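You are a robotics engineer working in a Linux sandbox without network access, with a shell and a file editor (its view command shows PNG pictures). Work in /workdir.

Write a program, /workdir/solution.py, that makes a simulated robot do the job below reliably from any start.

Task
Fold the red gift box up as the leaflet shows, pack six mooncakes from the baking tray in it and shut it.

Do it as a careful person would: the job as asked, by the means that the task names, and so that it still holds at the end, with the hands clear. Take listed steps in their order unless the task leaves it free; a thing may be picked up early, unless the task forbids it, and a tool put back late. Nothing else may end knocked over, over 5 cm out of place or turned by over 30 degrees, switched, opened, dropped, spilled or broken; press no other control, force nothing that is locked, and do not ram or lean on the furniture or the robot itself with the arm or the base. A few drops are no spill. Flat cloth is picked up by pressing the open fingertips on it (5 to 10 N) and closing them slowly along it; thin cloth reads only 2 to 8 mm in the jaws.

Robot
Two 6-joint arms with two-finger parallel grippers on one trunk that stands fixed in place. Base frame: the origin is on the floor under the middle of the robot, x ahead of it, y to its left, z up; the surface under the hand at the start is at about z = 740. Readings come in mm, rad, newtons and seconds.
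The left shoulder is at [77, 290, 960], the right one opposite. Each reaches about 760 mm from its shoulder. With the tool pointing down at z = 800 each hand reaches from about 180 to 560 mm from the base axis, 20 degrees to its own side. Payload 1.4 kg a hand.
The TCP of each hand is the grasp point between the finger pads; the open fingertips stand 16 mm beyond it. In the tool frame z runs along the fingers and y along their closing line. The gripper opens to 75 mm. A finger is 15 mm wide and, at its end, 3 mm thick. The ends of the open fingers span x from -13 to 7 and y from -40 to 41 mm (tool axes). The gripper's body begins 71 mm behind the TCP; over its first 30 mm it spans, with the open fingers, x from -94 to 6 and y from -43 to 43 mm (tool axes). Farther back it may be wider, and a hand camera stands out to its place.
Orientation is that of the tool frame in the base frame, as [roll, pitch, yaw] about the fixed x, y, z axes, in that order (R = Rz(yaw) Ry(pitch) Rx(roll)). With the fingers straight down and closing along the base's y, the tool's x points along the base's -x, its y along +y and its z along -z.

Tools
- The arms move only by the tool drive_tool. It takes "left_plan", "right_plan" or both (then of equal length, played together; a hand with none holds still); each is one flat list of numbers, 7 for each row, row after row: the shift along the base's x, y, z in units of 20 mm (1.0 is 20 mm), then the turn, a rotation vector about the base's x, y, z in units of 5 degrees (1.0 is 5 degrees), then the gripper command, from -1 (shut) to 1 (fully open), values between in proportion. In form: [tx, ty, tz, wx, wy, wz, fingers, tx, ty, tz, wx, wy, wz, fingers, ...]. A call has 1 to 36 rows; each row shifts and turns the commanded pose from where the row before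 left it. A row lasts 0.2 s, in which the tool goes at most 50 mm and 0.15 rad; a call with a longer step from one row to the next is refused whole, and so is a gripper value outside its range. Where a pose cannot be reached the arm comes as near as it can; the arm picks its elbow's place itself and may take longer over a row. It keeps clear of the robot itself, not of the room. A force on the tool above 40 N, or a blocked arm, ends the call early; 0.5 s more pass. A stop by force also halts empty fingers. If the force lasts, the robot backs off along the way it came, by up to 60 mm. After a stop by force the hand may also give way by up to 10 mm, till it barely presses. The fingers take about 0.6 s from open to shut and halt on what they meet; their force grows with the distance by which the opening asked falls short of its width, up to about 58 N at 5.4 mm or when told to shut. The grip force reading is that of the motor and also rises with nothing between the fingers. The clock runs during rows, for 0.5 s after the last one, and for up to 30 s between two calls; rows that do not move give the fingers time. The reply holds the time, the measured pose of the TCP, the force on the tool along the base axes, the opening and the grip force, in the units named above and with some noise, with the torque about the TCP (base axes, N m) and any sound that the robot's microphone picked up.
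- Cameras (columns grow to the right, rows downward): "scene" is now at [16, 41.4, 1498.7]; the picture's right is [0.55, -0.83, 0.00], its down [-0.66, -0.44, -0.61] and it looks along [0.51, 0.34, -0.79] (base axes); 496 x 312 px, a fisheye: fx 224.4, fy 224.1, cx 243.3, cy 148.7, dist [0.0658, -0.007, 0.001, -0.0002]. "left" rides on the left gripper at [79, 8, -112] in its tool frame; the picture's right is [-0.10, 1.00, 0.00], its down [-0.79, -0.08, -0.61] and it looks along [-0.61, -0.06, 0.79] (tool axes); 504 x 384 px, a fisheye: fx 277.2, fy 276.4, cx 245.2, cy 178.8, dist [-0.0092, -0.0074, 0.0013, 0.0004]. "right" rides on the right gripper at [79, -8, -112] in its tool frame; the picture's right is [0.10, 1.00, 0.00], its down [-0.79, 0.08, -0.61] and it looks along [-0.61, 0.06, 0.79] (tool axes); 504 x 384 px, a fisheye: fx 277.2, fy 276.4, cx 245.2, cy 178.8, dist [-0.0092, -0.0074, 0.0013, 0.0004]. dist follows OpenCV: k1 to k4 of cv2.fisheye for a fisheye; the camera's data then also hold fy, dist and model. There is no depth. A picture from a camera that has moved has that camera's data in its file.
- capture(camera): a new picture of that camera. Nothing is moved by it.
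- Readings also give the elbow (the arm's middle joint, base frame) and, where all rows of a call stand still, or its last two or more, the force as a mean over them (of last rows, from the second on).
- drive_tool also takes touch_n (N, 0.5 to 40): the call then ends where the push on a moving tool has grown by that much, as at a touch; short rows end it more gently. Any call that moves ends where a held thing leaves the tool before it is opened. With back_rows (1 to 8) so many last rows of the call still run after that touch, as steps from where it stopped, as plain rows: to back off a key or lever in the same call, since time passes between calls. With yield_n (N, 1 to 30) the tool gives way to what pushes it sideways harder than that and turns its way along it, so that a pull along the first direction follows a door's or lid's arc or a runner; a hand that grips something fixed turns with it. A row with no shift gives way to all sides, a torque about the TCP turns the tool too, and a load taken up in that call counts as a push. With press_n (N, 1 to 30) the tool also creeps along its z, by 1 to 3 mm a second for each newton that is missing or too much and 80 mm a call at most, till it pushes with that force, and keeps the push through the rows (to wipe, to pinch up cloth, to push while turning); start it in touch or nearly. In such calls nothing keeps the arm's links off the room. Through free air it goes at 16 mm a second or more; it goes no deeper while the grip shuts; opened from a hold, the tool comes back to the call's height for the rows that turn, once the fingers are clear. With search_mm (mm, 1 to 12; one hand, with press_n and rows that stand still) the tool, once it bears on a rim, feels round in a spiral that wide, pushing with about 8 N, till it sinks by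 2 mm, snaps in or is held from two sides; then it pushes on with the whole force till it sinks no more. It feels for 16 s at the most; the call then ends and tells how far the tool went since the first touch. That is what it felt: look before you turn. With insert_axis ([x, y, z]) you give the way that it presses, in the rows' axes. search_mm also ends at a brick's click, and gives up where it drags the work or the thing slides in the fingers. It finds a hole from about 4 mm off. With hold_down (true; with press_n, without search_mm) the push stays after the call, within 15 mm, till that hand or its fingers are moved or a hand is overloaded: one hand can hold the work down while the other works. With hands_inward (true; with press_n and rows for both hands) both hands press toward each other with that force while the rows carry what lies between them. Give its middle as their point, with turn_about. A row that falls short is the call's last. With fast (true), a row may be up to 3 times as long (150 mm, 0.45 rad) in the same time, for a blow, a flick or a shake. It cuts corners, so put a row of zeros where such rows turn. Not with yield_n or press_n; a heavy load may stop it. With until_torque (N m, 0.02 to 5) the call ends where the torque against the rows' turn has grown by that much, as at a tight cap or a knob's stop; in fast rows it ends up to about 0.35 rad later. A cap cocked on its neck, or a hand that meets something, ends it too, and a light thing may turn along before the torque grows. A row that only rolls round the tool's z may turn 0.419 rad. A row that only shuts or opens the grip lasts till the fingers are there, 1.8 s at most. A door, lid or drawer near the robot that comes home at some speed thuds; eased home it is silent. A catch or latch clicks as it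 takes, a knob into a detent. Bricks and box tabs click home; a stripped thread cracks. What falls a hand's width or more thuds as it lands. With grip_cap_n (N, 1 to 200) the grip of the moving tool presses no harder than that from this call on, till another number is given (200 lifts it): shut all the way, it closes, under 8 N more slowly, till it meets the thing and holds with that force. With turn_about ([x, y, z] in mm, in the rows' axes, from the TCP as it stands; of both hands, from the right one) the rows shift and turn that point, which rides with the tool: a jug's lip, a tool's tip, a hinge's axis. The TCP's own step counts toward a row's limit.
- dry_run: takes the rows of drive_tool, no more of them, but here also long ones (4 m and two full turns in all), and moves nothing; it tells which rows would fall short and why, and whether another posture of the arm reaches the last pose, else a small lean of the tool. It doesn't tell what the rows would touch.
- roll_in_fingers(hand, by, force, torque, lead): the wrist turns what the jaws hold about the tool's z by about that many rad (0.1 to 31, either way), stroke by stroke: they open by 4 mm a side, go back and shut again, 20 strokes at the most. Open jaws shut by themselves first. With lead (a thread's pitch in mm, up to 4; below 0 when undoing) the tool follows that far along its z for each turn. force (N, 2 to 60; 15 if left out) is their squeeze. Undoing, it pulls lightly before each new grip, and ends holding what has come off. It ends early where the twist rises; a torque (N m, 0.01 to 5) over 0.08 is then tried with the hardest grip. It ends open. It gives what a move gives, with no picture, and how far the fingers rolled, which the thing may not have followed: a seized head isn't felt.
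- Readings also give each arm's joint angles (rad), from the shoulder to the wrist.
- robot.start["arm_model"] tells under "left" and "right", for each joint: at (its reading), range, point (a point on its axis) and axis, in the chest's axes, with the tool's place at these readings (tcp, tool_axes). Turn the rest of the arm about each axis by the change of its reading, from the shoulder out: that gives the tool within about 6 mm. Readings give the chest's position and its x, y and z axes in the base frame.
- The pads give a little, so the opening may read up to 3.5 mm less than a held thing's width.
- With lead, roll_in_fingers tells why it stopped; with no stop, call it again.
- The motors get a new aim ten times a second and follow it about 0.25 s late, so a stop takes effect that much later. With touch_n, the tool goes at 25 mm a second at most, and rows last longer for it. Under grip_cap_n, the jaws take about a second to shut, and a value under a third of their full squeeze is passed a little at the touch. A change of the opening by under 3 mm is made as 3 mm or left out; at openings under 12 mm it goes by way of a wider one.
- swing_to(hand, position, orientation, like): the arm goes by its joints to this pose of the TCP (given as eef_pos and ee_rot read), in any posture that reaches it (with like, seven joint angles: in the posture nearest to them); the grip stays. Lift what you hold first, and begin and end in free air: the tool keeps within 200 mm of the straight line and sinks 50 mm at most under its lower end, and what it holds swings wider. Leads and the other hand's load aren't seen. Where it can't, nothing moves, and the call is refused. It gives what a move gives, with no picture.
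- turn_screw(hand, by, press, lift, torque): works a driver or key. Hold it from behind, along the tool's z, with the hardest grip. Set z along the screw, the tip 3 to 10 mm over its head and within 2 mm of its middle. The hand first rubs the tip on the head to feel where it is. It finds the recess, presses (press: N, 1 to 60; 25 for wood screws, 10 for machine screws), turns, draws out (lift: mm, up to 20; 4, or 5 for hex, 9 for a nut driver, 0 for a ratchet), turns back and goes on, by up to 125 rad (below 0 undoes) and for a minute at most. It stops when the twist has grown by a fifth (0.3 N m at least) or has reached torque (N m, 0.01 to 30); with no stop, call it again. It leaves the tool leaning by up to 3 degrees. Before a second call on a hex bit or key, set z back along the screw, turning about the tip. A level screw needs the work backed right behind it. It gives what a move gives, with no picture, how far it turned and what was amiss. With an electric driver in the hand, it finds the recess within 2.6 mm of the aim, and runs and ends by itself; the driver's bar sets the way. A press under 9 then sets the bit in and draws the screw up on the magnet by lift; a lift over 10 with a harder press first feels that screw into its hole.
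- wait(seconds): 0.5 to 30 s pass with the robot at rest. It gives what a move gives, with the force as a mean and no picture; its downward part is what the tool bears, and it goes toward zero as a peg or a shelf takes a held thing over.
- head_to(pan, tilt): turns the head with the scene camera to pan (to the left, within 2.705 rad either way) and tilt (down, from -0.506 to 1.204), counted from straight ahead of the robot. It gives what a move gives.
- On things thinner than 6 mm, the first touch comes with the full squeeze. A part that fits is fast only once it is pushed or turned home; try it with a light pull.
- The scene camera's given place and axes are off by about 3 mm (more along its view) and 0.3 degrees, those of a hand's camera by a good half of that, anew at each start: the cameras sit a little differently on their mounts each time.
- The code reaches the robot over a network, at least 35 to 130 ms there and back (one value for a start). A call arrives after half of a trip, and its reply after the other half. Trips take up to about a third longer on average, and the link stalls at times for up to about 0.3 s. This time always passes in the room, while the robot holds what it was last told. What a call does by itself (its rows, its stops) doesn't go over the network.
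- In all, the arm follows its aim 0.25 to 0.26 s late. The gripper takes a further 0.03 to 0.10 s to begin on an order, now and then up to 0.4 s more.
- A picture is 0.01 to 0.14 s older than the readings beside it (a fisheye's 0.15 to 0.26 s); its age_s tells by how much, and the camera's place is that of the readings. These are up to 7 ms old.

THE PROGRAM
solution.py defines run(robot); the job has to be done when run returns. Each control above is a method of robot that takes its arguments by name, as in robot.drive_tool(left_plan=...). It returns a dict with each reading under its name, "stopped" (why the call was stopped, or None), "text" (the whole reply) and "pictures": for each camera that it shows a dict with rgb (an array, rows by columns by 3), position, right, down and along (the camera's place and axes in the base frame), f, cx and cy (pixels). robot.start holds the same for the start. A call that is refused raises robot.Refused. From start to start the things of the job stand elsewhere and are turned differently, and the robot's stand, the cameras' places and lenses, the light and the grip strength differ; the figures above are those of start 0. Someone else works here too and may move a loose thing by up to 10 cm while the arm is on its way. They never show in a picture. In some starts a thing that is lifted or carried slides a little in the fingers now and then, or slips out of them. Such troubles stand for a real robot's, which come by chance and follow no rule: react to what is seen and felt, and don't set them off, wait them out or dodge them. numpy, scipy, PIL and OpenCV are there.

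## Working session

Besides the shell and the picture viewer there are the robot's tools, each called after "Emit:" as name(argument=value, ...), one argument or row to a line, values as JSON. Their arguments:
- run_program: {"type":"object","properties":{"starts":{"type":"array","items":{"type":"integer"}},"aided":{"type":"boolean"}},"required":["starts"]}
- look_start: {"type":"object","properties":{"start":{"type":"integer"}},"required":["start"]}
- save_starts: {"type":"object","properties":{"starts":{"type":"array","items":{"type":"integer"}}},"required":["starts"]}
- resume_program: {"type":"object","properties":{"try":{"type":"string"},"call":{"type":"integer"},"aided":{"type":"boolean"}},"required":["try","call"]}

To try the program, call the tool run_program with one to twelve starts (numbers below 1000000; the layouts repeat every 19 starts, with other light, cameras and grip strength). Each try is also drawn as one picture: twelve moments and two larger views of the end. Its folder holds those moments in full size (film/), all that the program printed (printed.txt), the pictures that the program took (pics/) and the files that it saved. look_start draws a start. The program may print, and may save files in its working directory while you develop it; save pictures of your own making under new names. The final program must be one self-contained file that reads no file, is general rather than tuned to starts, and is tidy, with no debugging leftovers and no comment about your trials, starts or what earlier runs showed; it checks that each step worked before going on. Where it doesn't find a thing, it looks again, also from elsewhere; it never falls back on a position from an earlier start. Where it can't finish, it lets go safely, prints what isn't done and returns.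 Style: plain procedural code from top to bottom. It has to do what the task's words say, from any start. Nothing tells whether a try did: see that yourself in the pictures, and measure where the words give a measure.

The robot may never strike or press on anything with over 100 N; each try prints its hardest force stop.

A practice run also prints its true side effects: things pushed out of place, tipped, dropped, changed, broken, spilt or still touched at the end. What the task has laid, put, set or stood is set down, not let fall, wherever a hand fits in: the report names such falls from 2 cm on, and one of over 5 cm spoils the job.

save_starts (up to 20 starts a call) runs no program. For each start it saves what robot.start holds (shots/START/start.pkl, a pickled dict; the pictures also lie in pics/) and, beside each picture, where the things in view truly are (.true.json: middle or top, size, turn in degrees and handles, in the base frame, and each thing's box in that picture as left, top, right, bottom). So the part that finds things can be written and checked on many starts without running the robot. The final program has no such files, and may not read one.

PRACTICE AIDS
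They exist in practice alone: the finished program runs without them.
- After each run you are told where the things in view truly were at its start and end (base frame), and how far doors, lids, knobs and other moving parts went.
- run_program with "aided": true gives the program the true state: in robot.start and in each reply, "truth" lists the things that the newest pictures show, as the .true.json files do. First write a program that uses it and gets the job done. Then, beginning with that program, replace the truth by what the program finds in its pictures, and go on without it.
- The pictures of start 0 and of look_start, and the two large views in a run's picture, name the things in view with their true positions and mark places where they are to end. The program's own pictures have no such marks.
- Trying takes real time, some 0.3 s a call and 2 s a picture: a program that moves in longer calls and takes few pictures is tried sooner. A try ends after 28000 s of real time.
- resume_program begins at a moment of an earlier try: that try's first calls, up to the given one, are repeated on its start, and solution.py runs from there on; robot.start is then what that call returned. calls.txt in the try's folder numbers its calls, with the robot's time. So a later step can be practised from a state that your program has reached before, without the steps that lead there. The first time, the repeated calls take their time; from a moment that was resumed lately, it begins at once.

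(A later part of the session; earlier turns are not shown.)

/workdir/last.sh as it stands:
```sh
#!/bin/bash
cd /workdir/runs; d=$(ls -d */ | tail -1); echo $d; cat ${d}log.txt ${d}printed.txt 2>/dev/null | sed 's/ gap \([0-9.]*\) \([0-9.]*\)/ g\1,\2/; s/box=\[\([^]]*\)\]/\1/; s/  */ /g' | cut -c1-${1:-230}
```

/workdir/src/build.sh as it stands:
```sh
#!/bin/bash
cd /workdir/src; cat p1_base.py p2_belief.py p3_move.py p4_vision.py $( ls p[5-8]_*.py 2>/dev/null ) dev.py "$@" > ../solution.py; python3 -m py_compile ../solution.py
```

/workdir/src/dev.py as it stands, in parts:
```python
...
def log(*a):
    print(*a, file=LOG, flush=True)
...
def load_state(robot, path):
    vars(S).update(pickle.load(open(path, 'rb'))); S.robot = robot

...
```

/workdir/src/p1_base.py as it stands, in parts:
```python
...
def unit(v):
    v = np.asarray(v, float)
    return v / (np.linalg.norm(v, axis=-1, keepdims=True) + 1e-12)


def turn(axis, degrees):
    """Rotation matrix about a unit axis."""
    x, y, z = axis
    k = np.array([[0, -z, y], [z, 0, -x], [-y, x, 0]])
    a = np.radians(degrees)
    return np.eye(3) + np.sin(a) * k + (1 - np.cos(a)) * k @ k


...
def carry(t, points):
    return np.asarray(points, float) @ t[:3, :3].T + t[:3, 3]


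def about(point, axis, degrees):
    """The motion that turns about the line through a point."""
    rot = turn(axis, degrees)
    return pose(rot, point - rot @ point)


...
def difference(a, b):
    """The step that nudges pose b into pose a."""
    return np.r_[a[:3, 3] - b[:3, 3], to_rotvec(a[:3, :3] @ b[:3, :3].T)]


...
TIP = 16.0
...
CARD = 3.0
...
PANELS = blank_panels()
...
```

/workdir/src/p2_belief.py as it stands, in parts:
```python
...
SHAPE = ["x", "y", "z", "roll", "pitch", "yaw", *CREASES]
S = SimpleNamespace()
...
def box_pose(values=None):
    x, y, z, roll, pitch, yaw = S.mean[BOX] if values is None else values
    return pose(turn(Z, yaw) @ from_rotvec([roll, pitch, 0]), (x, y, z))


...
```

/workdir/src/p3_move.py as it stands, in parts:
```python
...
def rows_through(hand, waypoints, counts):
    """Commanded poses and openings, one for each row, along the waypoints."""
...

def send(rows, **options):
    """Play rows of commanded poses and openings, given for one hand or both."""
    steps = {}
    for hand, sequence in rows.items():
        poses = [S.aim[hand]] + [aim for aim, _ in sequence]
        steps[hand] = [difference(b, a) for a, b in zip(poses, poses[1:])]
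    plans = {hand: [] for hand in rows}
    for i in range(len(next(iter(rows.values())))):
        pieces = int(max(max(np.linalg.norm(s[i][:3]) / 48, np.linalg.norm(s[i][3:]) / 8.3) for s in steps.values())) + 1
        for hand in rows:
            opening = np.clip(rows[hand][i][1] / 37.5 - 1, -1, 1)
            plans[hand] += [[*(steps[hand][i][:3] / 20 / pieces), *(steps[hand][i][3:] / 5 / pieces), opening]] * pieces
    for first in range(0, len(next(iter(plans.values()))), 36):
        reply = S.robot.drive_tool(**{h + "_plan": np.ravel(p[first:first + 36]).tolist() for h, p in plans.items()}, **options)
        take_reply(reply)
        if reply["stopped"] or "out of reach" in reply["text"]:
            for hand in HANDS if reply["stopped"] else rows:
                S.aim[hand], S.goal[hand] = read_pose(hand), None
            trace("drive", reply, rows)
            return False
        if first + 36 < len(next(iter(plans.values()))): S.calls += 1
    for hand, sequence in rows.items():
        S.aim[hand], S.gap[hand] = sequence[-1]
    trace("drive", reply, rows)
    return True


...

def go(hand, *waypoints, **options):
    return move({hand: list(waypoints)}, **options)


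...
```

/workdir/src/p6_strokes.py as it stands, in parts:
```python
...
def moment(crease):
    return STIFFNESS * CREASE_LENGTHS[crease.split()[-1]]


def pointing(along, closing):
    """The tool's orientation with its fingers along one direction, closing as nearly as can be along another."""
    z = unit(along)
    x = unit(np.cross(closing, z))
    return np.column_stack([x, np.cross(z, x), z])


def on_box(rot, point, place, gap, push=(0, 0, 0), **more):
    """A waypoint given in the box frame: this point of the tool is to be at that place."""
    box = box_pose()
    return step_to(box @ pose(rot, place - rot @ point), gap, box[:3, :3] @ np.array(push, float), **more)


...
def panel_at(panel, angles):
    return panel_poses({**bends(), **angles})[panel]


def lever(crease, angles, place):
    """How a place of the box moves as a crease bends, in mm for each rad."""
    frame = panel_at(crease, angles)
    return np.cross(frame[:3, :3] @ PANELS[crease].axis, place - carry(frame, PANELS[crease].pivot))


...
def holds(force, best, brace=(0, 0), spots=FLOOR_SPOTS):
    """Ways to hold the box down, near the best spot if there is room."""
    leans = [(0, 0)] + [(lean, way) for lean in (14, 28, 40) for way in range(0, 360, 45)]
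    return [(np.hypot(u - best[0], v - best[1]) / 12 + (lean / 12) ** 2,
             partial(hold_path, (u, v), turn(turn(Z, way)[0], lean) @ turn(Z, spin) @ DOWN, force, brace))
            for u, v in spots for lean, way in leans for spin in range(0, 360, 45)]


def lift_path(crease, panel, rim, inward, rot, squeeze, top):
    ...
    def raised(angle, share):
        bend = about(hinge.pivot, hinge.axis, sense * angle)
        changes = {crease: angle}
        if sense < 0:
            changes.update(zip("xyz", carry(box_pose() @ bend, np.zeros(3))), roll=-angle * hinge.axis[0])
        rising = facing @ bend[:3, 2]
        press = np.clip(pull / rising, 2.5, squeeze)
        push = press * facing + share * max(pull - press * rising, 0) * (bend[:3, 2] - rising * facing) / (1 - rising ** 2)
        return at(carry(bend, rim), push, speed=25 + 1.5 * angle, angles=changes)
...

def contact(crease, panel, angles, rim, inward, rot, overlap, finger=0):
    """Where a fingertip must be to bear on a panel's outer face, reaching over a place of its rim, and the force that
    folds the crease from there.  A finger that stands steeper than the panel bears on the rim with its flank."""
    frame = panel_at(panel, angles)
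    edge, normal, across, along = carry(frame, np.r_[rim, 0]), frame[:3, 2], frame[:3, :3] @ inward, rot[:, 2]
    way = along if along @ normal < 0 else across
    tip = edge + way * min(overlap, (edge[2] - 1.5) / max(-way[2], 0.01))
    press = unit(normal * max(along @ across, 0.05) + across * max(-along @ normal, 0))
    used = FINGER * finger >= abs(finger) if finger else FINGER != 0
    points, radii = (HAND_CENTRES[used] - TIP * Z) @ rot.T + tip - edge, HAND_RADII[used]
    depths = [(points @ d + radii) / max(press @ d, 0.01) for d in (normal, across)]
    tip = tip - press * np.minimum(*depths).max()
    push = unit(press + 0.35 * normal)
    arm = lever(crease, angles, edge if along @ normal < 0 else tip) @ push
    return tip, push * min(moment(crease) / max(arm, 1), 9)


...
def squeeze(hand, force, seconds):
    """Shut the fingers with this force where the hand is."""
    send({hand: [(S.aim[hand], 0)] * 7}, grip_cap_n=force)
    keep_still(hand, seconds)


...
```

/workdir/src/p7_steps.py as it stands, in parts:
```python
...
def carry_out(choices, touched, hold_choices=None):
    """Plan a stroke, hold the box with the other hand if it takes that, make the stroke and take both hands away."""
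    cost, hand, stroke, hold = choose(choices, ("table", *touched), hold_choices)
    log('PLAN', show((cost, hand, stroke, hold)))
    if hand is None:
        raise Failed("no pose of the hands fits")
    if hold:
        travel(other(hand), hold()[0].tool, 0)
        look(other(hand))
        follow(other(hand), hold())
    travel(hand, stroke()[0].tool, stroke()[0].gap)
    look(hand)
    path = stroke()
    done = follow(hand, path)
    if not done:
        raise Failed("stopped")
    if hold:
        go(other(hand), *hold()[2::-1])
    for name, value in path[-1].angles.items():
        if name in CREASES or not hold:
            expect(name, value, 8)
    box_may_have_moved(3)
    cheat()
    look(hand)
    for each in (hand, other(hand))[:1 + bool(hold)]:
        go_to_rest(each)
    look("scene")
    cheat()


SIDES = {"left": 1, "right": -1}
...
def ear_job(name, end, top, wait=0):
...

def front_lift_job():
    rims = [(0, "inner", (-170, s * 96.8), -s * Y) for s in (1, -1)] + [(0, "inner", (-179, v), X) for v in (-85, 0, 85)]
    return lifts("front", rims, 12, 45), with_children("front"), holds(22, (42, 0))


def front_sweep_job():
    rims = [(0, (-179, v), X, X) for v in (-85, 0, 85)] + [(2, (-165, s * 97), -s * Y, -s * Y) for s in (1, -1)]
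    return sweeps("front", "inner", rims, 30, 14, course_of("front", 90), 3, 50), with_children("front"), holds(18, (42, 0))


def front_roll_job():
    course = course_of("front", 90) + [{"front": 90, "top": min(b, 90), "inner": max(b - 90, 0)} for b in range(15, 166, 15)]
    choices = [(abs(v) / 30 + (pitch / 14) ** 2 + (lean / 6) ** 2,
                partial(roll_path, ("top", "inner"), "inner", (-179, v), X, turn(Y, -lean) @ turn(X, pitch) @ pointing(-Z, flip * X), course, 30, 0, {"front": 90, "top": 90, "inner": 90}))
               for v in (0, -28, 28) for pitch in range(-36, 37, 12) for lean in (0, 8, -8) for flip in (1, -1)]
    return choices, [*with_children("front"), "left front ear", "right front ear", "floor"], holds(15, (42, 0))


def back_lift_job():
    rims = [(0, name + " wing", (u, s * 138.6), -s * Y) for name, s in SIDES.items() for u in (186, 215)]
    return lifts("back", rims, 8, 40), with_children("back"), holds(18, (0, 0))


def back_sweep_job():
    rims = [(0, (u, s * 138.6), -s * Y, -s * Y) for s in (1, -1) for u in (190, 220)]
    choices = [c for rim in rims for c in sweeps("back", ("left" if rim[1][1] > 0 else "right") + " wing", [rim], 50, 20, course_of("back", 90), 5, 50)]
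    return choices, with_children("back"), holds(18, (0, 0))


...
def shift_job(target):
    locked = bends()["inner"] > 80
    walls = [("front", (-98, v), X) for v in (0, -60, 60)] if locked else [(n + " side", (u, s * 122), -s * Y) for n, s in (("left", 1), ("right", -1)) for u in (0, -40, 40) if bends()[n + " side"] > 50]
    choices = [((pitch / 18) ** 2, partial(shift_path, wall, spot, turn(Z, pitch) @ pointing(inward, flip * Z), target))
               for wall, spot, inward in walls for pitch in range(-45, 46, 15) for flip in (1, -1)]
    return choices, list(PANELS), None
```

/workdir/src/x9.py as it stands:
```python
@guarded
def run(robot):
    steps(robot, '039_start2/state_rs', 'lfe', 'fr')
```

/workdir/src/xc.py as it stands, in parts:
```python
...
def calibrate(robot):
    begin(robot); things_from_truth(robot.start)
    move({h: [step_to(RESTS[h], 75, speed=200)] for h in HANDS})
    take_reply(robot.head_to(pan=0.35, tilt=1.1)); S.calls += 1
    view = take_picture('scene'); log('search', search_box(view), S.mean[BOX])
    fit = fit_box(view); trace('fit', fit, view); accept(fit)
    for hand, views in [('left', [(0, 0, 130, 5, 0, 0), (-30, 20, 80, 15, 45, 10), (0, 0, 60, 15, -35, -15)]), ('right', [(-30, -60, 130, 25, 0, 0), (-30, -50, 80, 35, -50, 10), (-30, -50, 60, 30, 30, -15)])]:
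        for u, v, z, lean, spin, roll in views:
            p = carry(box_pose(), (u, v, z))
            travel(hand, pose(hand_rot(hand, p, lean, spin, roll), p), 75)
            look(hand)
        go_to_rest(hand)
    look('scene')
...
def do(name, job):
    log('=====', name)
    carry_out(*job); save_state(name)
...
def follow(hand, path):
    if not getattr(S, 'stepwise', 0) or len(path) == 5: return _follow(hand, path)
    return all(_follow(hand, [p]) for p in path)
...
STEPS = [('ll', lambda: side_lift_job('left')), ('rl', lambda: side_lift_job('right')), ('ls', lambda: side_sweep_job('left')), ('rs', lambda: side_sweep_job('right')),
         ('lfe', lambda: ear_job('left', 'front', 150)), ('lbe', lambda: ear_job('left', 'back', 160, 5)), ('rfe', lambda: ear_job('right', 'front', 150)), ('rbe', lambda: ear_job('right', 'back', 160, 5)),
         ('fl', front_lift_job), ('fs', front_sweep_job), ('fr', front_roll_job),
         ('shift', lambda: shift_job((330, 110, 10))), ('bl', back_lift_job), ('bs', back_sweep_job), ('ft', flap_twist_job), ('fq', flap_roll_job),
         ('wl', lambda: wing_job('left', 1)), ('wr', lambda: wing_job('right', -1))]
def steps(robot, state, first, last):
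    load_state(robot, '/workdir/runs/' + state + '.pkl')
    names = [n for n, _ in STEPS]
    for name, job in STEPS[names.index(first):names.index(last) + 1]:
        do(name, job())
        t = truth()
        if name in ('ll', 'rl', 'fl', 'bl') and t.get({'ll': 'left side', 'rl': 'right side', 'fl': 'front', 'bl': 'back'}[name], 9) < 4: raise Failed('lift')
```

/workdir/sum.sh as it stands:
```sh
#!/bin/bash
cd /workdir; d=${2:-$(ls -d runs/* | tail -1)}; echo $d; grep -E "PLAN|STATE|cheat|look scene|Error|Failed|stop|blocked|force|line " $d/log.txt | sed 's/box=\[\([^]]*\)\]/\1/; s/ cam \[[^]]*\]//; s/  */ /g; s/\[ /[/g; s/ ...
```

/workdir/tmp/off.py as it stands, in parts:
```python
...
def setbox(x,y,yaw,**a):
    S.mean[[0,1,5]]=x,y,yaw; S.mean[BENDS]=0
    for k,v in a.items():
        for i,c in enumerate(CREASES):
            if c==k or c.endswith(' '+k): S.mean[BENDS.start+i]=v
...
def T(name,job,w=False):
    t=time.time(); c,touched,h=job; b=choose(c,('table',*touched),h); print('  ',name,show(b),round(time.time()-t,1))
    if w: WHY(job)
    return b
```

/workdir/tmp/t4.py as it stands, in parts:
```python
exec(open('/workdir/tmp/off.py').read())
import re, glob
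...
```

```bash
cd /workdir/src; python3 - <<'E'
s=open('p3_move.py').read()
s=s.replace('''def go(hand, *waypoints''','''def allowed(hand, path):
    """Ask the robot whether it would play a path, with the other arm where it is."""
    aims = [S.aim[hand]] + [aim for aim, _ in rows_through(hand, path, [1] * len(path))][:36]
    rows = [[*(difference(b, a) / (20, 20, 20, 5, 5, 5)), -1] for a, b in zip(aims, aims[1:])]
    text = S.robot.dry_run(**{hand + "_plan": np.ravel(rows).tolist()})["text"]
    if "fall short" in text: log('DRY', text[:200])
    return "fall short" not in text


def go(hand, *waypoints''')
open('p3_move.py','w').write(s)
s=open('p7_steps.py').read()
s=s.replace('''    done = follow(hand, path)
''','''    allowed(hand, path)
    done = follow(hand, path)
''')
open('p7_steps.py','w').write(s)
E
./build.sh xc.py x9.py; sed -n 70,76p ../runs/041_start2/calls.txt;  grep -c dry ../runs/041_start2/calls.txt
```

```text
70 185.4 s drive_tool
71 187.9 s drive_tool
72 188.0 s capture
73 191.7 s drive_tool
74 193.8 s drive_tool
75 194.0 s dry_run
76 194.1 s dry_run
240
```

Emit:
resume_program(
  try="039_start2",
  call=72,
  aided=true,
)

```text
start 2: the program ran to its end; ended at 315 s after 41 calls; force stops 0; side effects: none; picture: runs/042_start2/film.png
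truly, at the start (base frame, mm): red gift box middle [438.0, 181.0, 741.0], turned -72.0 degrees; mooncake middle [402.0, -154.0, 756.0], turned 135.0 degrees; red gift box inside top [439.0, 182.0, 743.0], turned -72.0 degrees; mooncake middle [322.0, -145.0, 756.0], turned 101.0 degrees; mooncake middle [410.0, -74.0, 756.0], turned 118.0 degrees; mooncake middle [330.0, -66.0, 756.0], turned 84.0 degrees; mooncake middle [489.0, -82.0, 756.0], turned 152.0 degrees; mooncake middle [481.0, -162.0, 756.0], turned 169.0 degrees; baking tray middle [406.0, -114.0, 746.0], turned -96.0 degrees; red gift box inner wall middle [289.0, 133.0, 741.0], turned to -0.0 degrees (shut 90.0, open 0.0); red gift box wall top middle [315.0, 142.0, 741.0], turned to -0.0 degrees (shut 90.0, open 0.0); red gift box front wall middle [341.0, 150.0, 741.0], turned to -0.0 degrees (shut 90.0, open 0.0); red gift box right front ear middle [379.0, 30.0, 741.0], turned to -0.0 degrees (shut 90.0, open 0.0); red gift box left front ear middle [302.0, 270.0, 741.0], turned to -0.0 degrees (shut 90.0, open 0.0); red gift box right side middle [476.0, 61.0, 741.0], turned to 0.0 degrees (shut 90.0, open 0.0); yellow t-shirt middle [616.0, -312.0, 752.0], its own corners (two of the hem, then the upper outer ends) [[491.0, -241.0, 742.0], [504.0, -238.0, 752.0], [592.0, -322.0, 756.0], [597.0, -338.0, 745.0]], the middle of its top edge [518.0, -383.0, 749.0], 25% lying open
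truly, at the end (base frame, mm): red gift box middle [438.0, 181.0, 742.0], turned -72.0 degrees; mooncake middle [402.0, -154.0, 756.0], turned 135.0 degrees; red gift box inside top [440.0, 181.0, 743.0], turned -72.0 degrees; mooncake middle [322.0, -145.0, 756.0], turned 101.0 degrees; mooncake middle [410.0, -74.0, 756.0], turned 118.0 degrees; mooncake middle [330.0, -66.0, 756.0], turned 84.0 degrees; mooncake middle [489.0, -82.0, 756.0], turned 152.0 degrees; mooncake middle [481.0, -162.0, 756.0], turned 169.0 degrees; red gift box left side middle [406.0, 283.0, 765.0], turned to 75.4 degrees (shut 90.0, open 0.0); red gift box left front ear middle [337.0, 233.0, 772.0], turned to 75.6 degrees (shut 90.0, open 0.0); red gift box left back ear middle [480.0, 279.0, 772.0], turned to 97.7 degrees (shut 90.0, open 0.0); baking tray middle [406.0, -114.0, 746.0], turned -96.0 degrees; red gift box front wall middle [342.0, 150.0, 742.0], turned to 0.1 degrees (shut 90.0, open 0.0); red gift box wall top middle [315.0, 142.0, 742.0], turned to -0.1 degrees (shut 90.0, open 0.0); red gift box inner wall middle [289.0, 133.0, 742.0], turned to -0.0 degrees (shut 90.0, open 0.0); yellow t-shirt middle [616.0, -312.0, 752.0], its own corners (two of the hem, then the upper outer ends) [[491.0, -241.0, 742.0], [504.0, -238.0, 752.0], [592.0, -322.0, 756.0], [597.0, -338.0, 745.0]], the middle of its top edge [518.0, -383.0, 749.0], 25% lying open
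truly, parts that move: red gift box inner wall turns from 90 (shut) to 0 (open) degrees: -0 at the start, -0 to -0 on the way, -0 at the end; red gift box wall top turns from 90 (shut) to 0 (open) degrees: -0 at the start, -0.1 to -0 on the way, -0.1 at the end; red gift box front wall turns from 90 (shut) to 0 (open) degrees: -0 at the start, -0 to 0.1 on the way, 0.1 at the end; red gift box right front ear turns from 90 (shut) to 0 (open) degrees: -0 at the start, -0.6 to 149.9 on the way, 76 at the end; red gift box left front ear turns from 90 (shut) to 0 (open) degrees: -0 at the start, -0.7 to 149 on the way, 75.6 at the end; red gift box right side turns from 90 (shut) to 0 (open) degrees: 0 at the start, 0 to 82 on the way, 77.2 at the end; red gift box left side turns from 90 (shut) to 0 (open) degrees: 81.4 at the start, 75.4 to 81.4 on the way, 75.4 at the end; red gift box left back ear turns from 90 (shut) to 0 (open) degrees: -0.7 at the start, -0.7 to 167.7 on the way, 97.7 at the end
```

```bash
cd /workdir; sed -i 's/PLAN|STATE/PLAN|DRY|^wait|STATE/' sum.sh; ./sum.sh
```

```text
runs/042_start2
PLAN 32 sweep l (-123, 143) z[0 0 -1.]x[0.6 0.8 0 ] hold (0, -66) z[0.3 0.3 -0.9]x[-0.9 0.1 -0.3]
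 cheat left side 84 78.6
#84 look scene n=285 ok=1.00 chi=1 box [433.2 185.3 18.1] ls=81 lfe=76 rs=84 | 438 181 742 18 0 ls=79 lfe=76 lbe=-1
STATE lfe after call 84
PLAN 11 sweep l (123, 143) z[0.2 -0.1 -1 ]x[-1 0 -0.2] hold (0, -66) z[0.2 0.2 -1 ]x[0.7 -0.7 -0 ]
wait 438 181 741 18 0 lbe=168 ls=76 rs=82 lfe=76 rfe=-1 rbe=-1
 cheat left back ear 81 97.7
 cheat left side 81 75.4
#97 look scene n=287 ok=1.00 chi=2 box [432.1 185.6 18.1] ls=78 lfe=76 lbe=98 rs=84 | 438 181 742 18 0 ls=75 lfe=76 lbe=98
STATE lbe after call 97
PLAN 13 sweep r (-123, -143) z[0.2 0.1 -1 ]x[0.7 -0.8 0 ] hold (0, 66) z[0 0 -1.]x[-1 0 0.]
 cheat right side 84 77.2
#109 look scene n=291 ok=1.00 chi=1 box [432.2 185.9 17.9] ls=78 lfe=78 lbe=99 rs=77 rfe=73 | 438 181 742 18 0 ls=75 lfe=76 lbe=98
STATE rfe after call 109
PLAN NONE
 File "solution.py", line 1365, in run
 File "solution.py", line 1394, in run
 File "solution.py", line 1389, in steps
 File "solution.py", line 1361, in do
 File "solution.py", line 1169, in carry_out
 raise Failed("no pose of the hands fits")
<run_path>.Failed: no pose of the hands fits
```

```bash
cd /workdir/src; python3 - <<'E'
s=open('p3_move.py').read()
s=s.replace('''    if "fall short" in text: log('DRY', text[:200])
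''','''    S.calls += 1
    if "fall short" in text: log('DRY', text[:200])
''')
open('p3_move.py','w').write(s)
s=open('xc.py').read()
s=s.replace("('rbe', lambda: ear_job('right', 'back', 160, 5)),","('sh1', lambda: shift_job((405, 125, 20))), ('rbe', lambda: ear_job('right', 'back', 160)),").replace("ear_job('left', 'back', 160, 5)","ear_job('left', 'back', 160)")
s=s.replace("def steps(robot, state, first, last):\n    load_state(robot, '/workdir/runs/' + state + '.pkl')\n","def steps(robot, state, first, last, calls=None):\n    load_state(robot, '/workdir/runs/' + state + '.pkl'); S.calls = calls or S.calls\n")
open('xc.py','w').write(s)
E
cat > x9.py <<'E'
@guarded
def run(robot):
    steps(robot, '042_start2/state_rfe', 'sh1', 'fr', 112)
E
./build.sh xc.py x9.py; tail -3 ../runs/042_start2/calls.txt
```

```text
111 309.3 s drive_tool
112 309.5 s capture
113 315.0 s capture
```

Emit:
resume_program(
  try="042_start2",
  call=112,
  aided=true,
)

```text
start 2: the program ran to its end; ended at 403 s after 38 calls; force stops 0; side effects: none; picture: runs/043_start2/film.png
truly, at the start (base frame, mm): red gift box middle [438.0, 181.0, 741.0], turned -72.0 degrees; mooncake middle [402.0, -154.0, 756.0], turned 135.0 degrees; red gift box inside top [439.0, 182.0, 743.0], turned -72.0 degrees; mooncake middle [322.0, -145.0, 756.0], turned 101.0 degrees; mooncake middle [410.0, -74.0, 756.0], turned 118.0 degrees; mooncake middle [330.0, -66.0, 756.0], turned 84.0 degrees; mooncake middle [489.0, -82.0, 756.0], turned 152.0 degrees; mooncake middle [481.0, -162.0, 756.0], turned 169.0 degrees; baking tray middle [406.0, -114.0, 746.0], turned -96.0 degrees; red gift box inner wall middle [289.0, 133.0, 741.0], turned to -0.0 degrees (shut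 90.0, open 0.0); red gift box wall top middle [315.0, 142.0, 741.0], turned to -0.0 degrees (shut 90.0, open 0.0); red gift box front wall middle [341.0, 150.0, 741.0], turned to -0.0 degrees (shut 90.0, open 0.0); red gift box right front ear middle [379.0, 30.0, 741.0], turned to -0.0 degrees (shut 90.0, open 0.0); red gift box left front ear middle [302.0, 270.0, 741.0], turned to -0.0 degrees (shut 90.0, open 0.0); red gift box right side middle [476.0, 61.0, 741.0], turned to 0.0 degrees (shut 90.0, open 0.0); yellow t-shirt middle [616.0, -312.0, 752.0], its own corners (two of the hem, then the upper outer ends) [[491.0, -241.0, 742.0], [504.0, -238.0, 752.0], [592.0, -322.0, 756.0], [597.0, -338.0, 745.0]], the middle of its top edge [518.0, -383.0, 749.0], 25% lying open
truly, at the end (base frame, mm): red gift box middle [413.0, 127.0, 742.0], turned -71.0 degrees; mooncake middle [401.0, -163.0, 756.0], turned 138.0 degrees; red gift box inside top [415.0, 128.0, 743.0], turned -71.0 degrees; mooncake middle [321.0, -159.0, 756.0], turned 104.0 degrees; mooncake middle [405.0, -83.0, 756.0], turned 121.0 degrees; mooncake middle [325.0, -79.0, 756.0], turned 87.0 degrees; mooncake middle [484.0, -86.0, 756.0], turned 156.0 degrees; mooncake middle [481.0, -166.0, 756.0], turned 173.0 degrees; red gift box left side middle [378.0, 228.0, 766.0], turned to 79.3 degrees (shut 90.0, open 0.0); red gift box left front ear middle [311.0, 175.0, 771.0], turned to 75.6 degrees (shut 90.0, open 0.0); red gift box left back ear middle [452.0, 225.0, 771.0], turned to 97.7 degrees (shut 90.0, open 0.0); baking tray middle [403.0, -123.0, 746.0], turned -92.0 degrees; red gift box left lid wing middle [564.0, 303.0, 742.0], turned to 1.3 degrees (shut 90.0, open 0.0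); yellow t-shirt middle [616.0, -312.0, 752.0], its own corners (two of the hem, then the upper outer ends) [[491.0, -241.0, 742.0], [504.0, -238.0, 752.0], [592.0, -322.0, 756.0], [597.0, -338.0, 745.0]], the middle of its top edge [518.0, -383.0, 749.0], 25% lying open; red gift box front wall middle [318.0, 94.0, 741.0], turned to -0.0 degrees (shut 90.0, open 0.0); red gift box wall top middle [291.0, 85.0, 742.0], turned to 0.1 degrees (shut 90.0, open 0.0)
truly, parts that move: red gift box inner wall turns from 90 (shut) to 0 (open) degrees: -0 at the start, -0 to 0.4 on the way, 0.4 at the end; red gift box wall top turns from 90 (shut) to 0 (open) degrees: -0 at the start, -0.1 to 0.1 on the way, 0.1 at the end; red gift box front wall turns from 90 (shut) to 0 (open) degrees: -0 at the start, -0 to 0.2 on the way, -0 at the end; red gift box right front ear turns from 90 (shut) to 0 (open) degrees: -0 at the start, -0.6 to 149.9 on the way, 75.9 at the end; red gift box left front ear turns from 90 (shut) to 0 (open) degrees: -0 at the start, -0.7 to 149 on the way, 75.6 at the end; red gift box right side turns from 90 (shut) to 0 (open) degrees: 0 at the start, 0 to 82 on the way, 76.6 at the end; red gift box left side turns from 90 (shut) to 0 (open) degrees: 81.4 at the start, 75.4 to 81.4 on the way, 79.3 at the end; red gift box left back ear turns from 90 (shut) to 0 (open) degrees: -0.7 at the start, -0.7 to 167.7 on the way, 97.7 at the end
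```

```bash
cd /workdir; ./sum.sh
```

```text
runs/043_start2
PLAN 0 shift l (0, 122) z[0 -1 0.]x[-1 0 0.]
#121 look scene n=275 ok=0.99 chi=7 box [407.8 129.2 19.9] ls=78 lfe=79 lbe=99 rs=78 rfe=79 | 412 127 742 19 0 ls=79 lfe=76 lbe=98 lw=1
STATE sh1 after call 121
PLAN 34 sweep r (123, -143) z[0.6 0.3 -0.8]x[-0.7 0.7 -0.2] hold (0, 66) z[0 0 -1.]x[-1 0 0.]
#134 look scene n=277 ok=0.99 chi=0 box [406.7 130.3 19.5] ls=78 lfe=78 lbe=99 rs=79 rfe=78 rbe=83 | 412 127 742 19 0 ls=79 lfe=76 lbe=98 lw=1
STATE rbe after call 134
PLAN 19 lift r (-179, -85) z[0.1 0.3 -0.9]x[0.1 -0.9 -0.3] hold (42, 0) z[0 0 -1.]x[-1 0 0.]
wait 413 127 741 19 0 rfe=76 lbe=98 rbe=79 rs=77 ls=79
#149 look scene n=276 ok=0.99 chi=1 box [407.2 130.9 19.7] ls=78 lfe=78 lbe=99 rs=79 rfe=78 rbe=81 | 413 127 742 19 0 ls=79 lfe=76 lbe=98 lw=1
STATE fl after call 149
 File "solution.py", line 1366, in run
 File "solution.py", line 1395, in run
 File "solution.py", line 1392, in steps
 if name in ('ll', 'rl', 'fl', 'bl') and t.get({'ll': 'left side', 'rl': 'right side', 'fl': 'front', 'bl': 'back'}[name], 9) < 4: raise Failed('lift')
<run_path>.Failed: lift
```

```bash
cd /workdir; ./last.sh 170 | sed -n '/===== fl/,/STATE fl/p' | cut -d'|' -f1; ./last.sh 200 | sed -n '/===== sh1/,/STATE sh1/p' | cut -d'|' -f1
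```

```text
===== fl
PLAN 19 lift r (-179, -85) z[ 0.1 0.3 -0.9]x[ 0.1 -0.9 -0.3] hold (42, 0) z[ 0. 0. -1.]x[-1. 0. 0.]
#135 t=367 l tip [43.9 -3. 99. ] e [ 1.9 -3. -1. ] F [-4.1 4.2 -0.2] g28.3,0.0 
#136 look left n=107 ok=0.96 chi=11 box [406.4 130.4 19.6] cam [ 0.9 0.5 1.8 -0.1 0.1 -0.1] ls=78 lfe=78 lbe=99 rs=79 rfe=78 rbe=81 
#137 t=371 l tip [41.6 0.2 4.1] e [-0.4 0.2 1.1] F [ 2.3 -0.6 25.9] g0.0,25.9 
#138 t=377 r tip [-170.9 -81.7 73.9] e [-2.3 -2.4 -0.8] F [ 2.1 -0.4 0.9] g34.0,0.0 
#139 look right n=153 ok=0.96 chi=11 box [406. 130.7 19.5] cam [-0.2 -2.9 -0.6 0. -0. -0.1] ls=78 lfe=78 lbe=99 rs=79 rfe=78 rbe=81 
#141 t=380 r tip [-170.9 -79.1 5.3] e [-2.4 0.3 0.6] F [2.1 0.4 8.9] g33.8,0.0 
#142 t=385 r tip [-95.4 -70.3 95.6] e [38.2 9. 18. ] F [-3.1 -1.1 -0.6] g34.0,0.0 
wait 413 127 741 19 0 rfe=76 lbe=98 rbe=79 rs=77 ls=79
#144 t=390 r tip [-173.1 -84.7 86.6] e [ 1.3 -5.4 -0.3] F [-0. -0.4 -2. ] g34.0,0.0 
#145 t=393 l tip [41.1 0.1 95.2] e [-0.9 0.1 -4.8] F [-1.1 0.5 -1.5] g0.0,25.3 
#146 look right n=205 ok=0.99 chi=3 box [406.9 131.8 19.8] cam [ 0.1 -0. 0.3 0. 0.1 0. ] front=1 ls=78 lfe=78 lbe=99 rs=79 rfe=78 rbe=81 
#147 t=399 r tip [-255.4 -388. 244.7] e [-1.7 0.9 0.8] F [-0.6 0.5 -1.4] g75.0,0.0 
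#148 t=402 l tip [-24.1 305.4 241.7] e [ 1.1 0.7 -2.4] F [ 1.9 -0.4 1.5] g75.0,0.0 
#149 look scene n=276 ok=0.99 chi=1 box [407.2 130.9 19.7] cam [-0.1 0.2 0.1 -0. -0. -0. ] ls=78 lfe=78 lbe=99 rs=79 rfe=78 rbe=81 
STATE fl after call 149
===== sh1
PLAN 0 shift l (0, 122) z[ 0. -1. 0.]x[-1. 0. 0.]
#113 t=312 l tip [ 0.5 125.2 109.1] e [ 0.5 0.7 -0.5] F [0.3 0.3 1.2] g43.9,0.0 
#114 look left n=149 ok=0.93 chi=8 box [432.4 185.4 17.9] cam [-0.7 1.2 0.7 -0.1 -0. -0. ] ls=78 lfe=78 lbe=99 rs=78 rfe=79 
#116 t=314 l tip [ 0.3 104.3 20.7] e [ 0.3 -1.5 -0.8] F [ 2.4 0.4 -0.3] g43.9,0.1 
#117 t=319 l tip [ -0. 104.1 20.6] e [-0. -1.7 -1. ] F [0.1 0.7 2.2] g2.5,18.1 
#118 t=323 l tip [-48.4 73.4 97.7] e [ 0.8 -0. -2. ] F [ 0.6 0.9 -2.6] g43.5,0.2 
#119 look left n=143 ok=0.95 chi=7 box [410.1 128.5 19.9] cam [-0.3 0. 0.8 -0.3 -0. -0. ] ls=78 lfe=79 lbe=99 rs=78 rfe=78 
#120 t=326 l tip [-26.5 307.3 243. ] e [ 0.1 -1.7 -1. ] F [-0.6 -1.8 -1.4] g75.0,0.1 
#121 look scene n=275 ok=0.99 chi=7 box [407.8 129.2 19.9] cam [-0. 0. 0.4 -0.1 0. 0. ] ls=78 lfe=79 lbe=99 rs=78 rfe=79 
STATE sh1 after call 121
```

```bash
cd /workdir/src; cat > x9.py <<'E'
@guarded
def run(robot):
    load_state(robot, '/workdir/runs/043_start2/state_rbe.pkl'); S.stepwise = 1
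    send({'left': [(S.aim['left'], 75)]}, grip_cap_n=200)
    do('fl', front_lift_job())
E
./build.sh xc.py x9.py
```

```text
(no output)
```

Emit:
resume_program(
  try="043_start2",
  call=134,
  aided=true,
)

```text
start 2: the program ran to its end; ended at 413 s after 31 calls; force stops 0; side effects: none; picture: runs/044_start2/film.png
truly, at the start (base frame, mm): red gift box middle [438.0, 181.0, 741.0], turned -72.0 degrees; mooncake middle [402.0, -154.0, 756.0], turned 135.0 degrees; red gift box inside top [439.0, 182.0, 743.0], turned -72.0 degrees; mooncake middle [322.0, -145.0, 756.0], turned 101.0 degrees; mooncake middle [410.0, -74.0, 756.0], turned 118.0 degrees; mooncake middle [330.0, -66.0, 756.0], turned 84.0 degrees; mooncake middle [489.0, -82.0, 756.0], turned 152.0 degrees; mooncake middle [481.0, -162.0, 756.0], turned 169.0 degrees; baking tray middle [406.0, -114.0, 746.0], turned -96.0 degrees; red gift box inner wall middle [289.0, 133.0, 741.0], turned to -0.0 degrees (shut 90.0, open 0.0); red gift box wall top middle [315.0, 142.0, 741.0], turned to -0.0 degrees (shut 90.0, open 0.0); red gift box front wall middle [341.0, 150.0, 741.0], turned to -0.0 degrees (shut 90.0, open 0.0); red gift box right front ear middle [379.0, 30.0, 741.0], turned to -0.0 degrees (shut 90.0, open 0.0); red gift box left front ear middle [302.0, 270.0, 741.0], turned to -0.0 degrees (shut 90.0, open 0.0); red gift box right side middle [476.0, 61.0, 741.0], turned to 0.0 degrees (shut 90.0, open 0.0); yellow t-shirt middle [616.0, -312.0, 752.0], its own corners (two of the hem, then the upper outer ends) [[491.0, -241.0, 742.0], [504.0, -238.0, 752.0], [592.0, -322.0, 756.0], [597.0, -338.0, 745.0]], the middle of its top edge [518.0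, -383.0, 749.0], 25% lying open
truly, at the end (base frame, mm): red gift box middle [420.0, 131.0, 742.0], turned -69.0 degrees; mooncake middle [401.0, -163.0, 756.0], turned 139.0 degrees; red gift box inside top [421.0, 132.0, 743.0], turned -69.0 degrees; mooncake middle [321.0, -160.0, 756.0], turned 105.0 degrees; mooncake middle [405.0, -83.0, 756.0], turned 122.0 degrees; mooncake middle [325.0, -80.0, 756.0], turned 88.0 degrees; mooncake middle [485.0, -86.0, 756.0], turned 156.0 degrees; mooncake middle [481.0, -166.0, 756.0], turned 173.0 degrees; red gift box left side middle [381.0, 230.0, 766.0], turned to 79.3 degrees (shut 90.0, open 0.0); red gift box left front ear middle [316.0, 174.0, 771.0], turned to 75.5 degrees (shut 90.0, open 0.0); red gift box left back ear middle [456.0, 230.0, 771.0], turned to 97.6 degrees (shut 90.0, open 0.0); baking tray middle [403.0, -123.0, 746.0], turned -92.0 degrees; red gift box left lid wing middle [564.0, 312.0, 742.0], turned to 1.3 degrees (shut 90.0, open 0.0); yellow t-shirt middle [616.0, -312.0, 752.0], its own corners (two of the hem, then the upper outer ends) [[491.0, -241.0, 742.0], [504.0, -238.0, 752.0], [592.0, -322.0, 756.0], [597.0, -338.0, 745.0]], the middle of its top edge [518.0, -383.0, 749.0], 25% lying open; red gift box front wall middle [325.0, 94.0, 741.0], turned to 0.0 degrees (shut 90.0, open 0.0); red gift box wall top middle [299.0, 84.0, 742.0], turned to 0.0 degrees (shut 90.0, open 0.0)
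truly, parts that move: red gift box inner wall turns from 90 (shut) to 0 (open) degrees: -0 at the start, -0 to 5.1 on the way, 0.3 at the end; red gift box wall top turns from 90 (shut) to 0 (open) degrees: -0 at the start, -0.1 to 5.6 on the way, 0 at the end; red gift box front wall turns from 90 (shut) to 0 (open) degrees: -0 at the start, -0 to 5.2 on the way, 0 at the end; red gift box right front ear turns from 90 (shut) to 0 (open) degrees: -0 at the start, -0 to 75.9 on the way, 75.8 at the end; red gift box left front ear turns from 90 (shut) to 0 (open) degrees: -0 at the start, -0 to 75.6 on the way, 75.5 at the end; red gift box right side turns from 90 (shut) to 0 (open) degrees: 0 at the start, 0 to 77.2 on the way, 76.6 at the end; red gift box left side turns from 90 (shut) to 0 (open) degrees: 75.4 at the start, 75.4 to 79.3 on the way, 79.3 at the end; red gift box left back ear turns from 90 (shut) to 0 (open) degrees: 97.7 at the start, 97.6 to 97.7 on the way, 97.6 at the end
```

```bash
cd /workdir; ./last.sh 270 | sed -n '/===== fl/,/STATE fl/p' | sed 's/ [lr][fb]*[se]=[0-9]*//g'
```

```text
===== fl
PLAN 19 lift r (-179, -85) z[ 0.1 0.3 -0.9]x[ 0.1 -0.9 -0.3] hold (42, 0) z[ 0. 0. -1.]x[-1. 0. 0.]
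#136 t=367 l tip [ 41.6 0.6 100.2] e [-0.4 0.6 0.2] F [-2.8 2.6 -0.6] g0.0,42.8 | 412 127 742 19 0 
#137 look left n=120 ok=0.96 chi=10 box [406.4 130.3 19.7] cam [ 0.7 0.6 1.6 -0. 0.2 -0.2] | 412 127 742 19 0
#138 t=370 l tip [43.7 -1.7 4.9] e [ 1.7 -1.7 1.9] F [-0.8 2.3 26.2] g0.0,42.1 | 412 127 741 19 0 
#139 t=377 r tip [-167.6 -81.4 74.6] e [ 0.9 -2.1 -0.1] F [-0.6 0.1 2.4] g34.0,0.2 | 412 127 741 19 0 
#140 look right n=159 ok=0.97 chi=7 box [406.2 130.6 19.6] cam [-0.3 -2.4 -0.3 0.1 -0.1 -0.1] | 412 127 741 19 0
#142 t=378 r tip [-171.2 -81.1 73.3] e [-2.6 -1.7 -1.4] F [-3.4 -1.8 0.5] g34.0,0.0 | 412 127 741 19 0 
#143 t=380 r tip [-171. -79.3 12.6] e [-2.5 0.1 -1.1] F [ 0.3 -0.5 1.8] g34.0,0.0 | 412 127 741 19 0 
#144 t=381 r tip [-169.8 -79.4 5.3] e [-1.2 -0.1 1.6] F [-1. -0.6 5.2] g34.0,0.1 | 412 127 741 19 0 
#145 t=382 r tip [-169.9 -79.5 5.5] e [-1.4 -0.1 0.9] F [0.3 1.1 7.9] g33.8,0.0 | 412 127 741 19 0 
#146 t=383 r tip [-168.6 -79.6 5. ] e [-6.1 -0.2 0.3] F [-7.8 -0.8 10.5] g34.2,1.4 | 412 127 741 19 0 
#147 t=384 r tip [-151.4 -87.8 5. ] e [11.1 -8.4 0.3] F [-17.1 -3. 5.8] g34.9,4.6 | 419 131 741 21 0 
#148 t=386 r tip [-151.4 -88.6 5. ] e [11.1 -9.2 0.3] F [-8.7 -1.9 -1.4] g34.9,4.6 | 420 131 741 21 0 
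#149 t=386 r tip [-151.4 -89.1 12.8] e [11.1 -9.7 2.8] F [-12.7 -4. -1.1] g34.9,4.8 | 420 131 741 21 0 inner=2 top=2 front=3 
#150 t=387 r tip [-149.4 -88.8 22.9] e [12.4 -9.4 3.9] F [-11.3 -3.2 -2. ] g34.9,5.1 | 420 131 741 21 0 inner=5 top=6 front=5 
#151 t=388 r tip [-86. -58.4 78.3] e [73. 20.9 45.3] F [ 3. 1.4 -1.3] g34.0,0.1 | 420 131 741 21 0 
#152 t=390 r tip [-96.3 -67.7 77.4] e [56.5 11.7 27.6] F [ 0. 0.4 -2. ] g34.0,0.1 | 420 131 741 21 0 
#153 t=391 r tip [-97.4 -70.4 87.6] e [46.4 9. 22.3] F [ 0.4 0.9 -2.4] g34.0,0.1 | 420 131 741 21 0 
#154 t=392 r tip [-92.5 -71.1 98.7] e [41.1 8.3 21.1] F [-0.8 0.5 -0.8] g34.0,0.1 | 420 131 741 21 0 
wait 420 131 741 21 0
#156 t=394 r tip [-97. -72.3 84.7] e [48.7 7. 22.2] F [ 3. 1.6 -0.2] g34.0,0.0 | 420 131 741 21 0 
#157 t=395 r tip [-93. -65.1 80. ] e [61.8 14.2 34.6] F [0.9 0.3 2. ] g34.0,0.0 | 420 131 741 21 0 
#158 t=397 r tip [-71.1 -60.4 81.2] e [89.3 19. 54.3] F [-2.3 -0.8 0.6] g34.0,0.1 | 420 131 741 21 0 
#159 t=398 r tip [-171.7 -80.7 27. ] e [ 2.7 -1.3 0.1] F [ 3.5 1.6 -1.8] g34.0,0.1 | 420 131 741 21 0 
#160 t=399 r tip [-175.9 -78.9 86.1] e [-1.4 0.4 -0.8] F [ 0.5 0.7 -2.6] g34.0,0.1 | 420 131 741 21 0 
#161 t=403 l tip [42.3 1.7 96.5] e [ 0.3 1.7 -3.5] F [-3.2 1.9 -1.7] g0.0,42.4 | 420 131 742 21 0 
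#162 look right n=205 ok=0.98 chi=15 box [413.4 135.7 21.7] cam [-0.3 -0.3 0.2 0. 0.1 -0. ] | 420 131 742 21 0
#163 t=410 r tip [-274.1 -381.4 244.2] e [-0. -0. 0.2] F [ 1.4 -0.1 -0.1] g75.0,0.1 | 420 131 742 21 0 
#164 t=412 l tip [-22.5 303.1 242.2] e [-0.1 -1.1 -1.9] F [ 2. -0.4 -0.1] g75.0,0.1 | 420 131 742 21 0 lw=1 
#165 look scene n=282 ok=0.99 chi=1 box [413.7 134.5 21.7] cam [-0.1 0.2 0.1 -0. -0. -0. ] | 420 131 742 21 0 lw=1
STATE fl after call 165
```

```bash
cd /workdir/src; python3 - <<'E'
s=open('p6_strokes.py').read()
s=s.replace('''def contact(crease''','''def tipped(crease, angle):
    """What changes when the box tips up about a crease whose panel is held down."""
    hinge = PANELS[crease]
    tip = np.array([-angle * hinge.axis[0], -angle * hinge.axis[1], *carry(box_pose() @ about(hinge.pivot, hinge.axis, -angle), np.zeros(3))])
    return {crease: angle, **dict(zip(("roll", "pitch", "x", "y", "z"), tip))}


def tilt_path(crease, wall, spot, rot, follows, top):
    """Start a crease whose panel is held down: pinch a standing wall and tip the box up.  The fingers turn along
    by the share follows; for the rest they pivot on the wall."""
    hinge, place = PANELS[crease], carry(panel_at(wall, {}), np.r_[spot, CARD / 2])
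    pull = 1.3 * moment(crease) / np.linalg.norm(lever(crease, {}, place))

    def at(angle, gap, share=0, back=0, **more):
        bend = about(hinge.pivot, hinge.axis, -angle)
        push = -share * pull * bend[:3, :3] @ unit(lever(crease, {}, place))
        return on_box(turn(hinge.axis, -follows * angle) @ rot, (TIP - 6 + back) * Z, carry(bend, place), gap, push, angles=tipped(crease, angle), **more)
    rest = 0.5 * (top - 15)
    path = [at(0, 40, back=80), at(0, 40, speed=70, then=partial(squeeze, force=12, seconds=0))]
    path += [at(angle, 0, min(angle / 12, 1), speed=60) for angle in np.linspace(0, top, 6)[1:]]
    path[-1].then = partial(keep_still, seconds=2)
    path += [at(angle, 0, speed=80) for angle in np.linspace(top, rest, 4)[1:]]
    return path + [at(rest, 40), at(rest, 40, back=65)]


def contact(crease''')
s=s.replace('''        changes = {crease: angle}
        if sense < 0:
            changes.update(zip("xyz", carry(box_pose() @ bend, np.zeros(3))), roll=-angle * hinge.axis[0])
''','''        changes = tipped(crease, angle) if sense < 0 else {crease: angle}
''')
s=s.replace('''    send({hand: [(S.aim[hand], 0)] * 7}, grip_cap_n=force)
''','''    send({hand: [(S.aim[hand], 0)] * 7}, grip_cap_n=force)
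''')
open('p6_strokes.py','w').write(s)
s=open('p7_steps.py').read()
a=s.index('def front_lift_job'); b=s.index('def front_sweep_job')
s=s[:a]+'''def tilt_job(crease, top):
    e = 1 if crease == "back" else -1
    choices = [(((pitch - e * follows * top / 2) / 18) ** 2 + 4 * (1 - follows) + (55 + e * u) / 15,
                partial(tilt_path, crease, name + " side", (u, s * 130), turn(Y, -pitch) @ pointing(-Z, flip * Y), follows, top))
               for name, s in SIDES.items() for u in (-e * 55, -e * 25) for pitch in range(-45, 46, 15) for follows in (1, 0.5) for flip in (1, -1)]
    return choices, list(PANELS), holds(18, (e * 96, 0), spots=[(e * 96, v) for v in (-25, 0, 25)])


'''+s[b:]
a=s.index('def back_lift_job'); b=s.index('def back_sweep_job')
s=s[:a]+s[b:]
open('p7_steps.py','w').write(s)
s=open('xc.py').read()
s=s.replace("('fl', front_lift_job)","('fl', lambda: tilt_job('front', 55))").replace("('bl', back_lift_job)","('bl', lambda: tilt_job('back', 55))")
open('xc.py','w').write(s)
E
./build.sh xc.py x9.py; cd ../tmp; cat > t2.py <<'E'
exec(open('/workdir/tmp/off.py').read())
for p in [(412,127,19),(438,181,18),(370,100,10)]:
    setbox(*p,side=80,ear=80); print(p)
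    T('ft',tilt_job('front',55),1); T('bt',tilt_job('back',55),1)
    setbox(*p,side=80,ear=80); S.mean[SHAPE.index('front')]=22
    T('fs',front_sweep_job(),0);  S.mean[SHAPE.index('front')]=50; T('fr',front_roll_job())
E
python3 t2.py
```

```text
(412, 127, 19)
   ft   19 tilt l (55, 130) z[ 0.  0. -1.]x[-1.  0.  0.] hold (-96, -25) z[ 0.   0.2 -1. ]x[-0.  -1.  -0.2] 3.9
      left [('J6-', 44, -5), ('J3-', 26, -16), ('J4+', 10, -1), ('J4-', 8, -17), ('plateaim@6', 7, -1), ('ok left back ear/fing@6', 2, 17), ('ok right back ear/fing@6', 2, 20), ('J5+', 2, -2), ('ok right side/fing@2', 2, 21)]
      right [('J3-', 68, -18), ('J6-', 28, -28), ('J4+', 4, -295), ('J4-', 4, -4), ('ok right side/fing@2', 2, 21), ('plateaim@6', 1, -35), ('ok right side/fing@8', 1, 20), ('ok right side/cam@1', 1, 21), ('right front ear/cam@1', 1, -7)]
   bt NONE 1.0
      left [('J4+', 55, -6), ('J6-', 27, -6), ('J3-', 20, -5), ('plateaim@0', 5, -13), ('ok plateaim@1', 1, 6), ('plateaim@1', 1, -16), ('ok left side/fing@6', 1, 14), ('inner/cam@6', 1, 0), ('inner/cam@5', 1, -20)]
      right [('J3-', 86, -29), ('J4+', 16, -156), ('J6-', 8, -44), ('plateaim@0', 1, -13), ('inner/cam@5', 1, -20)]
   fs    2 sweep r (-165, -97) z[ 0.   0.5 -0.9]x[-1.  0.  0.] hold (42, 0) z[ 0.  0. -1.]x[-1.  0.  0.] 0.4
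   fr    9 roll r (-179, -28) z[ 0.1  0.2 -1. ]x[ 0.  -1.  -0.2] hold (42, 0) z[-0.3 -0.3 -0.9]x[-0.1  0.9 -0.3] 15.3
(438, 181, 18)
   ft   17 tilt l (55, 130) z[ 0.  0. -1.]x[-1.  0.  0.] hold (-96, 0) z[ 0.2  0.  -1. ]x[-0.7  0.7 -0.2] 1.6
      left [('J6-', 43, -14), ('J3-', 26, -11), ('J4+', 12, -2), ('J4-', 9, -29), ('ok plateaim@6', 3, 18), ('ok left back ear/fing@6', 3, 20), ('J3+', 3, 0), ('plateaim@6', 2, -2), ('ok right back ear/fing@6', 2, 20)]
      right [('J3-', 70, -1), ('J6-', 22, -40), ('J4+', 14, -290), ('J4-', 2, -17), ('ok right side/fing@2', 2, 21), ('right front ear/cam@1', 1, -7), ('inner/cam@6', 1, 1)]
   bt NONE 0.9
      left [('J4+', 59, -2), ('J6-', 24, -15), ('J3-', 19, -17), ('plateaim@0', 4, -27), ('inner/cam@6', 2, -1), ('ok left front ear/fing@6', 1, 15), ('ok inner/cam@6', 1, 8), ('ok left side/fing@6', 1, 14), ('inner/cam@5', 1, -20)]
      right [('J3-', 77, -34), ('J4+', 31, -276), ('J6-', 4, -40)]
   fs    2 sweep r (-165, -97) z[ 0.   0.5 -0.9]x[-1.  0.  0.] hold (42, 0) z[ 0.  0. -1.]x[-1.  0.  0.] 1.7
   fr   13 roll r (-179, 0) z[ 0.1  0.4 -0.9]x[ 0.1 -0.9 -0.4] hold (42, 66) z[-0.2 -0.2 -1. ]x[-0.   1.  -0.2] 5.9
(370, 100, 10)
   ft   19 tilt l (55, 130) z[ 0.  0. -1.]x[-1.  0.  0.] hold (-96, -25) z[ 0.   0.2 -1. ]x[-0.  -1.  -0.2] 1.7
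      left [('J6-', 44, -6), ('J3-', 16, -4), ('J4+', 14, -18), ('plateaim@6', 11, 0), ('J4-', 10, -28), ('J3+', 4, -1), ('ok plateaim@6', 2, 13), ('ok left back ear/fing@6', 2, 17), ('ok right back ear/fing@6', 2, 20)]
      right [('J3-', 62, -13), ('J6-', 30, -12), ('plateaim@6', 6, -4), ('J4-', 5, -7), ('ok plateaim@6', 3, 19), ('J4+', 2, -46), ('right front ear/cam@1', 1, -7), ('ok right back ear/fing@6', 1, 5), ('plateaim@5', 1, -1)]
   bt NONE 1.3
      left [('J4+', 57, -3), ('J6-', 29, -7), ('J3-', 14, -19), ('plateaim@0', 6, -36), ('plateaim@1', 4, -12), ('ok plateaim@1', 1, 4), ('inner/cam@6', 1, 0)]
      right [('J3-', 73, -20), ('J4+', 23, -56), ('J6-', 12, -31), ('plateaim@0', 2, -36), ('plateaim@1', 1, -12), ('inner/cam@6', 1, 0)]
   fs   13 sweep r (-165, -97) z[-0.2  0.5 -0.8]x[-0.6  0.6  0.5] hold (42, 0) z[ 0.  0. -1.]x[-1.  0.  0.] 2.7
   fr   31 roll r (-179, -28) z[-0.1  0.4 -0.9]x[-0.1 -0.9 -0.4] hold (42, 0) z[-0.3 -0.3 -0.9]x[-0.1  0.9 -0.3] 16.1
```

```bash
cd /workdir/src; cat > x9.py <<'E'
@guarded
def run(robot):
    steps(robot, '043_start2/state_rbe', 'fl', 'fr')
E
python3 - <<'E'
s=open('p3_move.py').read()
s=s.replace('''def send(rows, **options):
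    """Play rows of commanded poses and openings, given for one hand or both."""
''','''def send(rows, **options):
    """Play rows of commanded poses and openings, given for one hand or both."""
    if all(sequence[-1][1] > 20 for sequence in rows.values()):
        options.setdefault("grip_cap_n", 200)
''')
open('p3_move.py','w').write(s)
E
./build.sh xc.py x9.py
```

```text
(no output)
```

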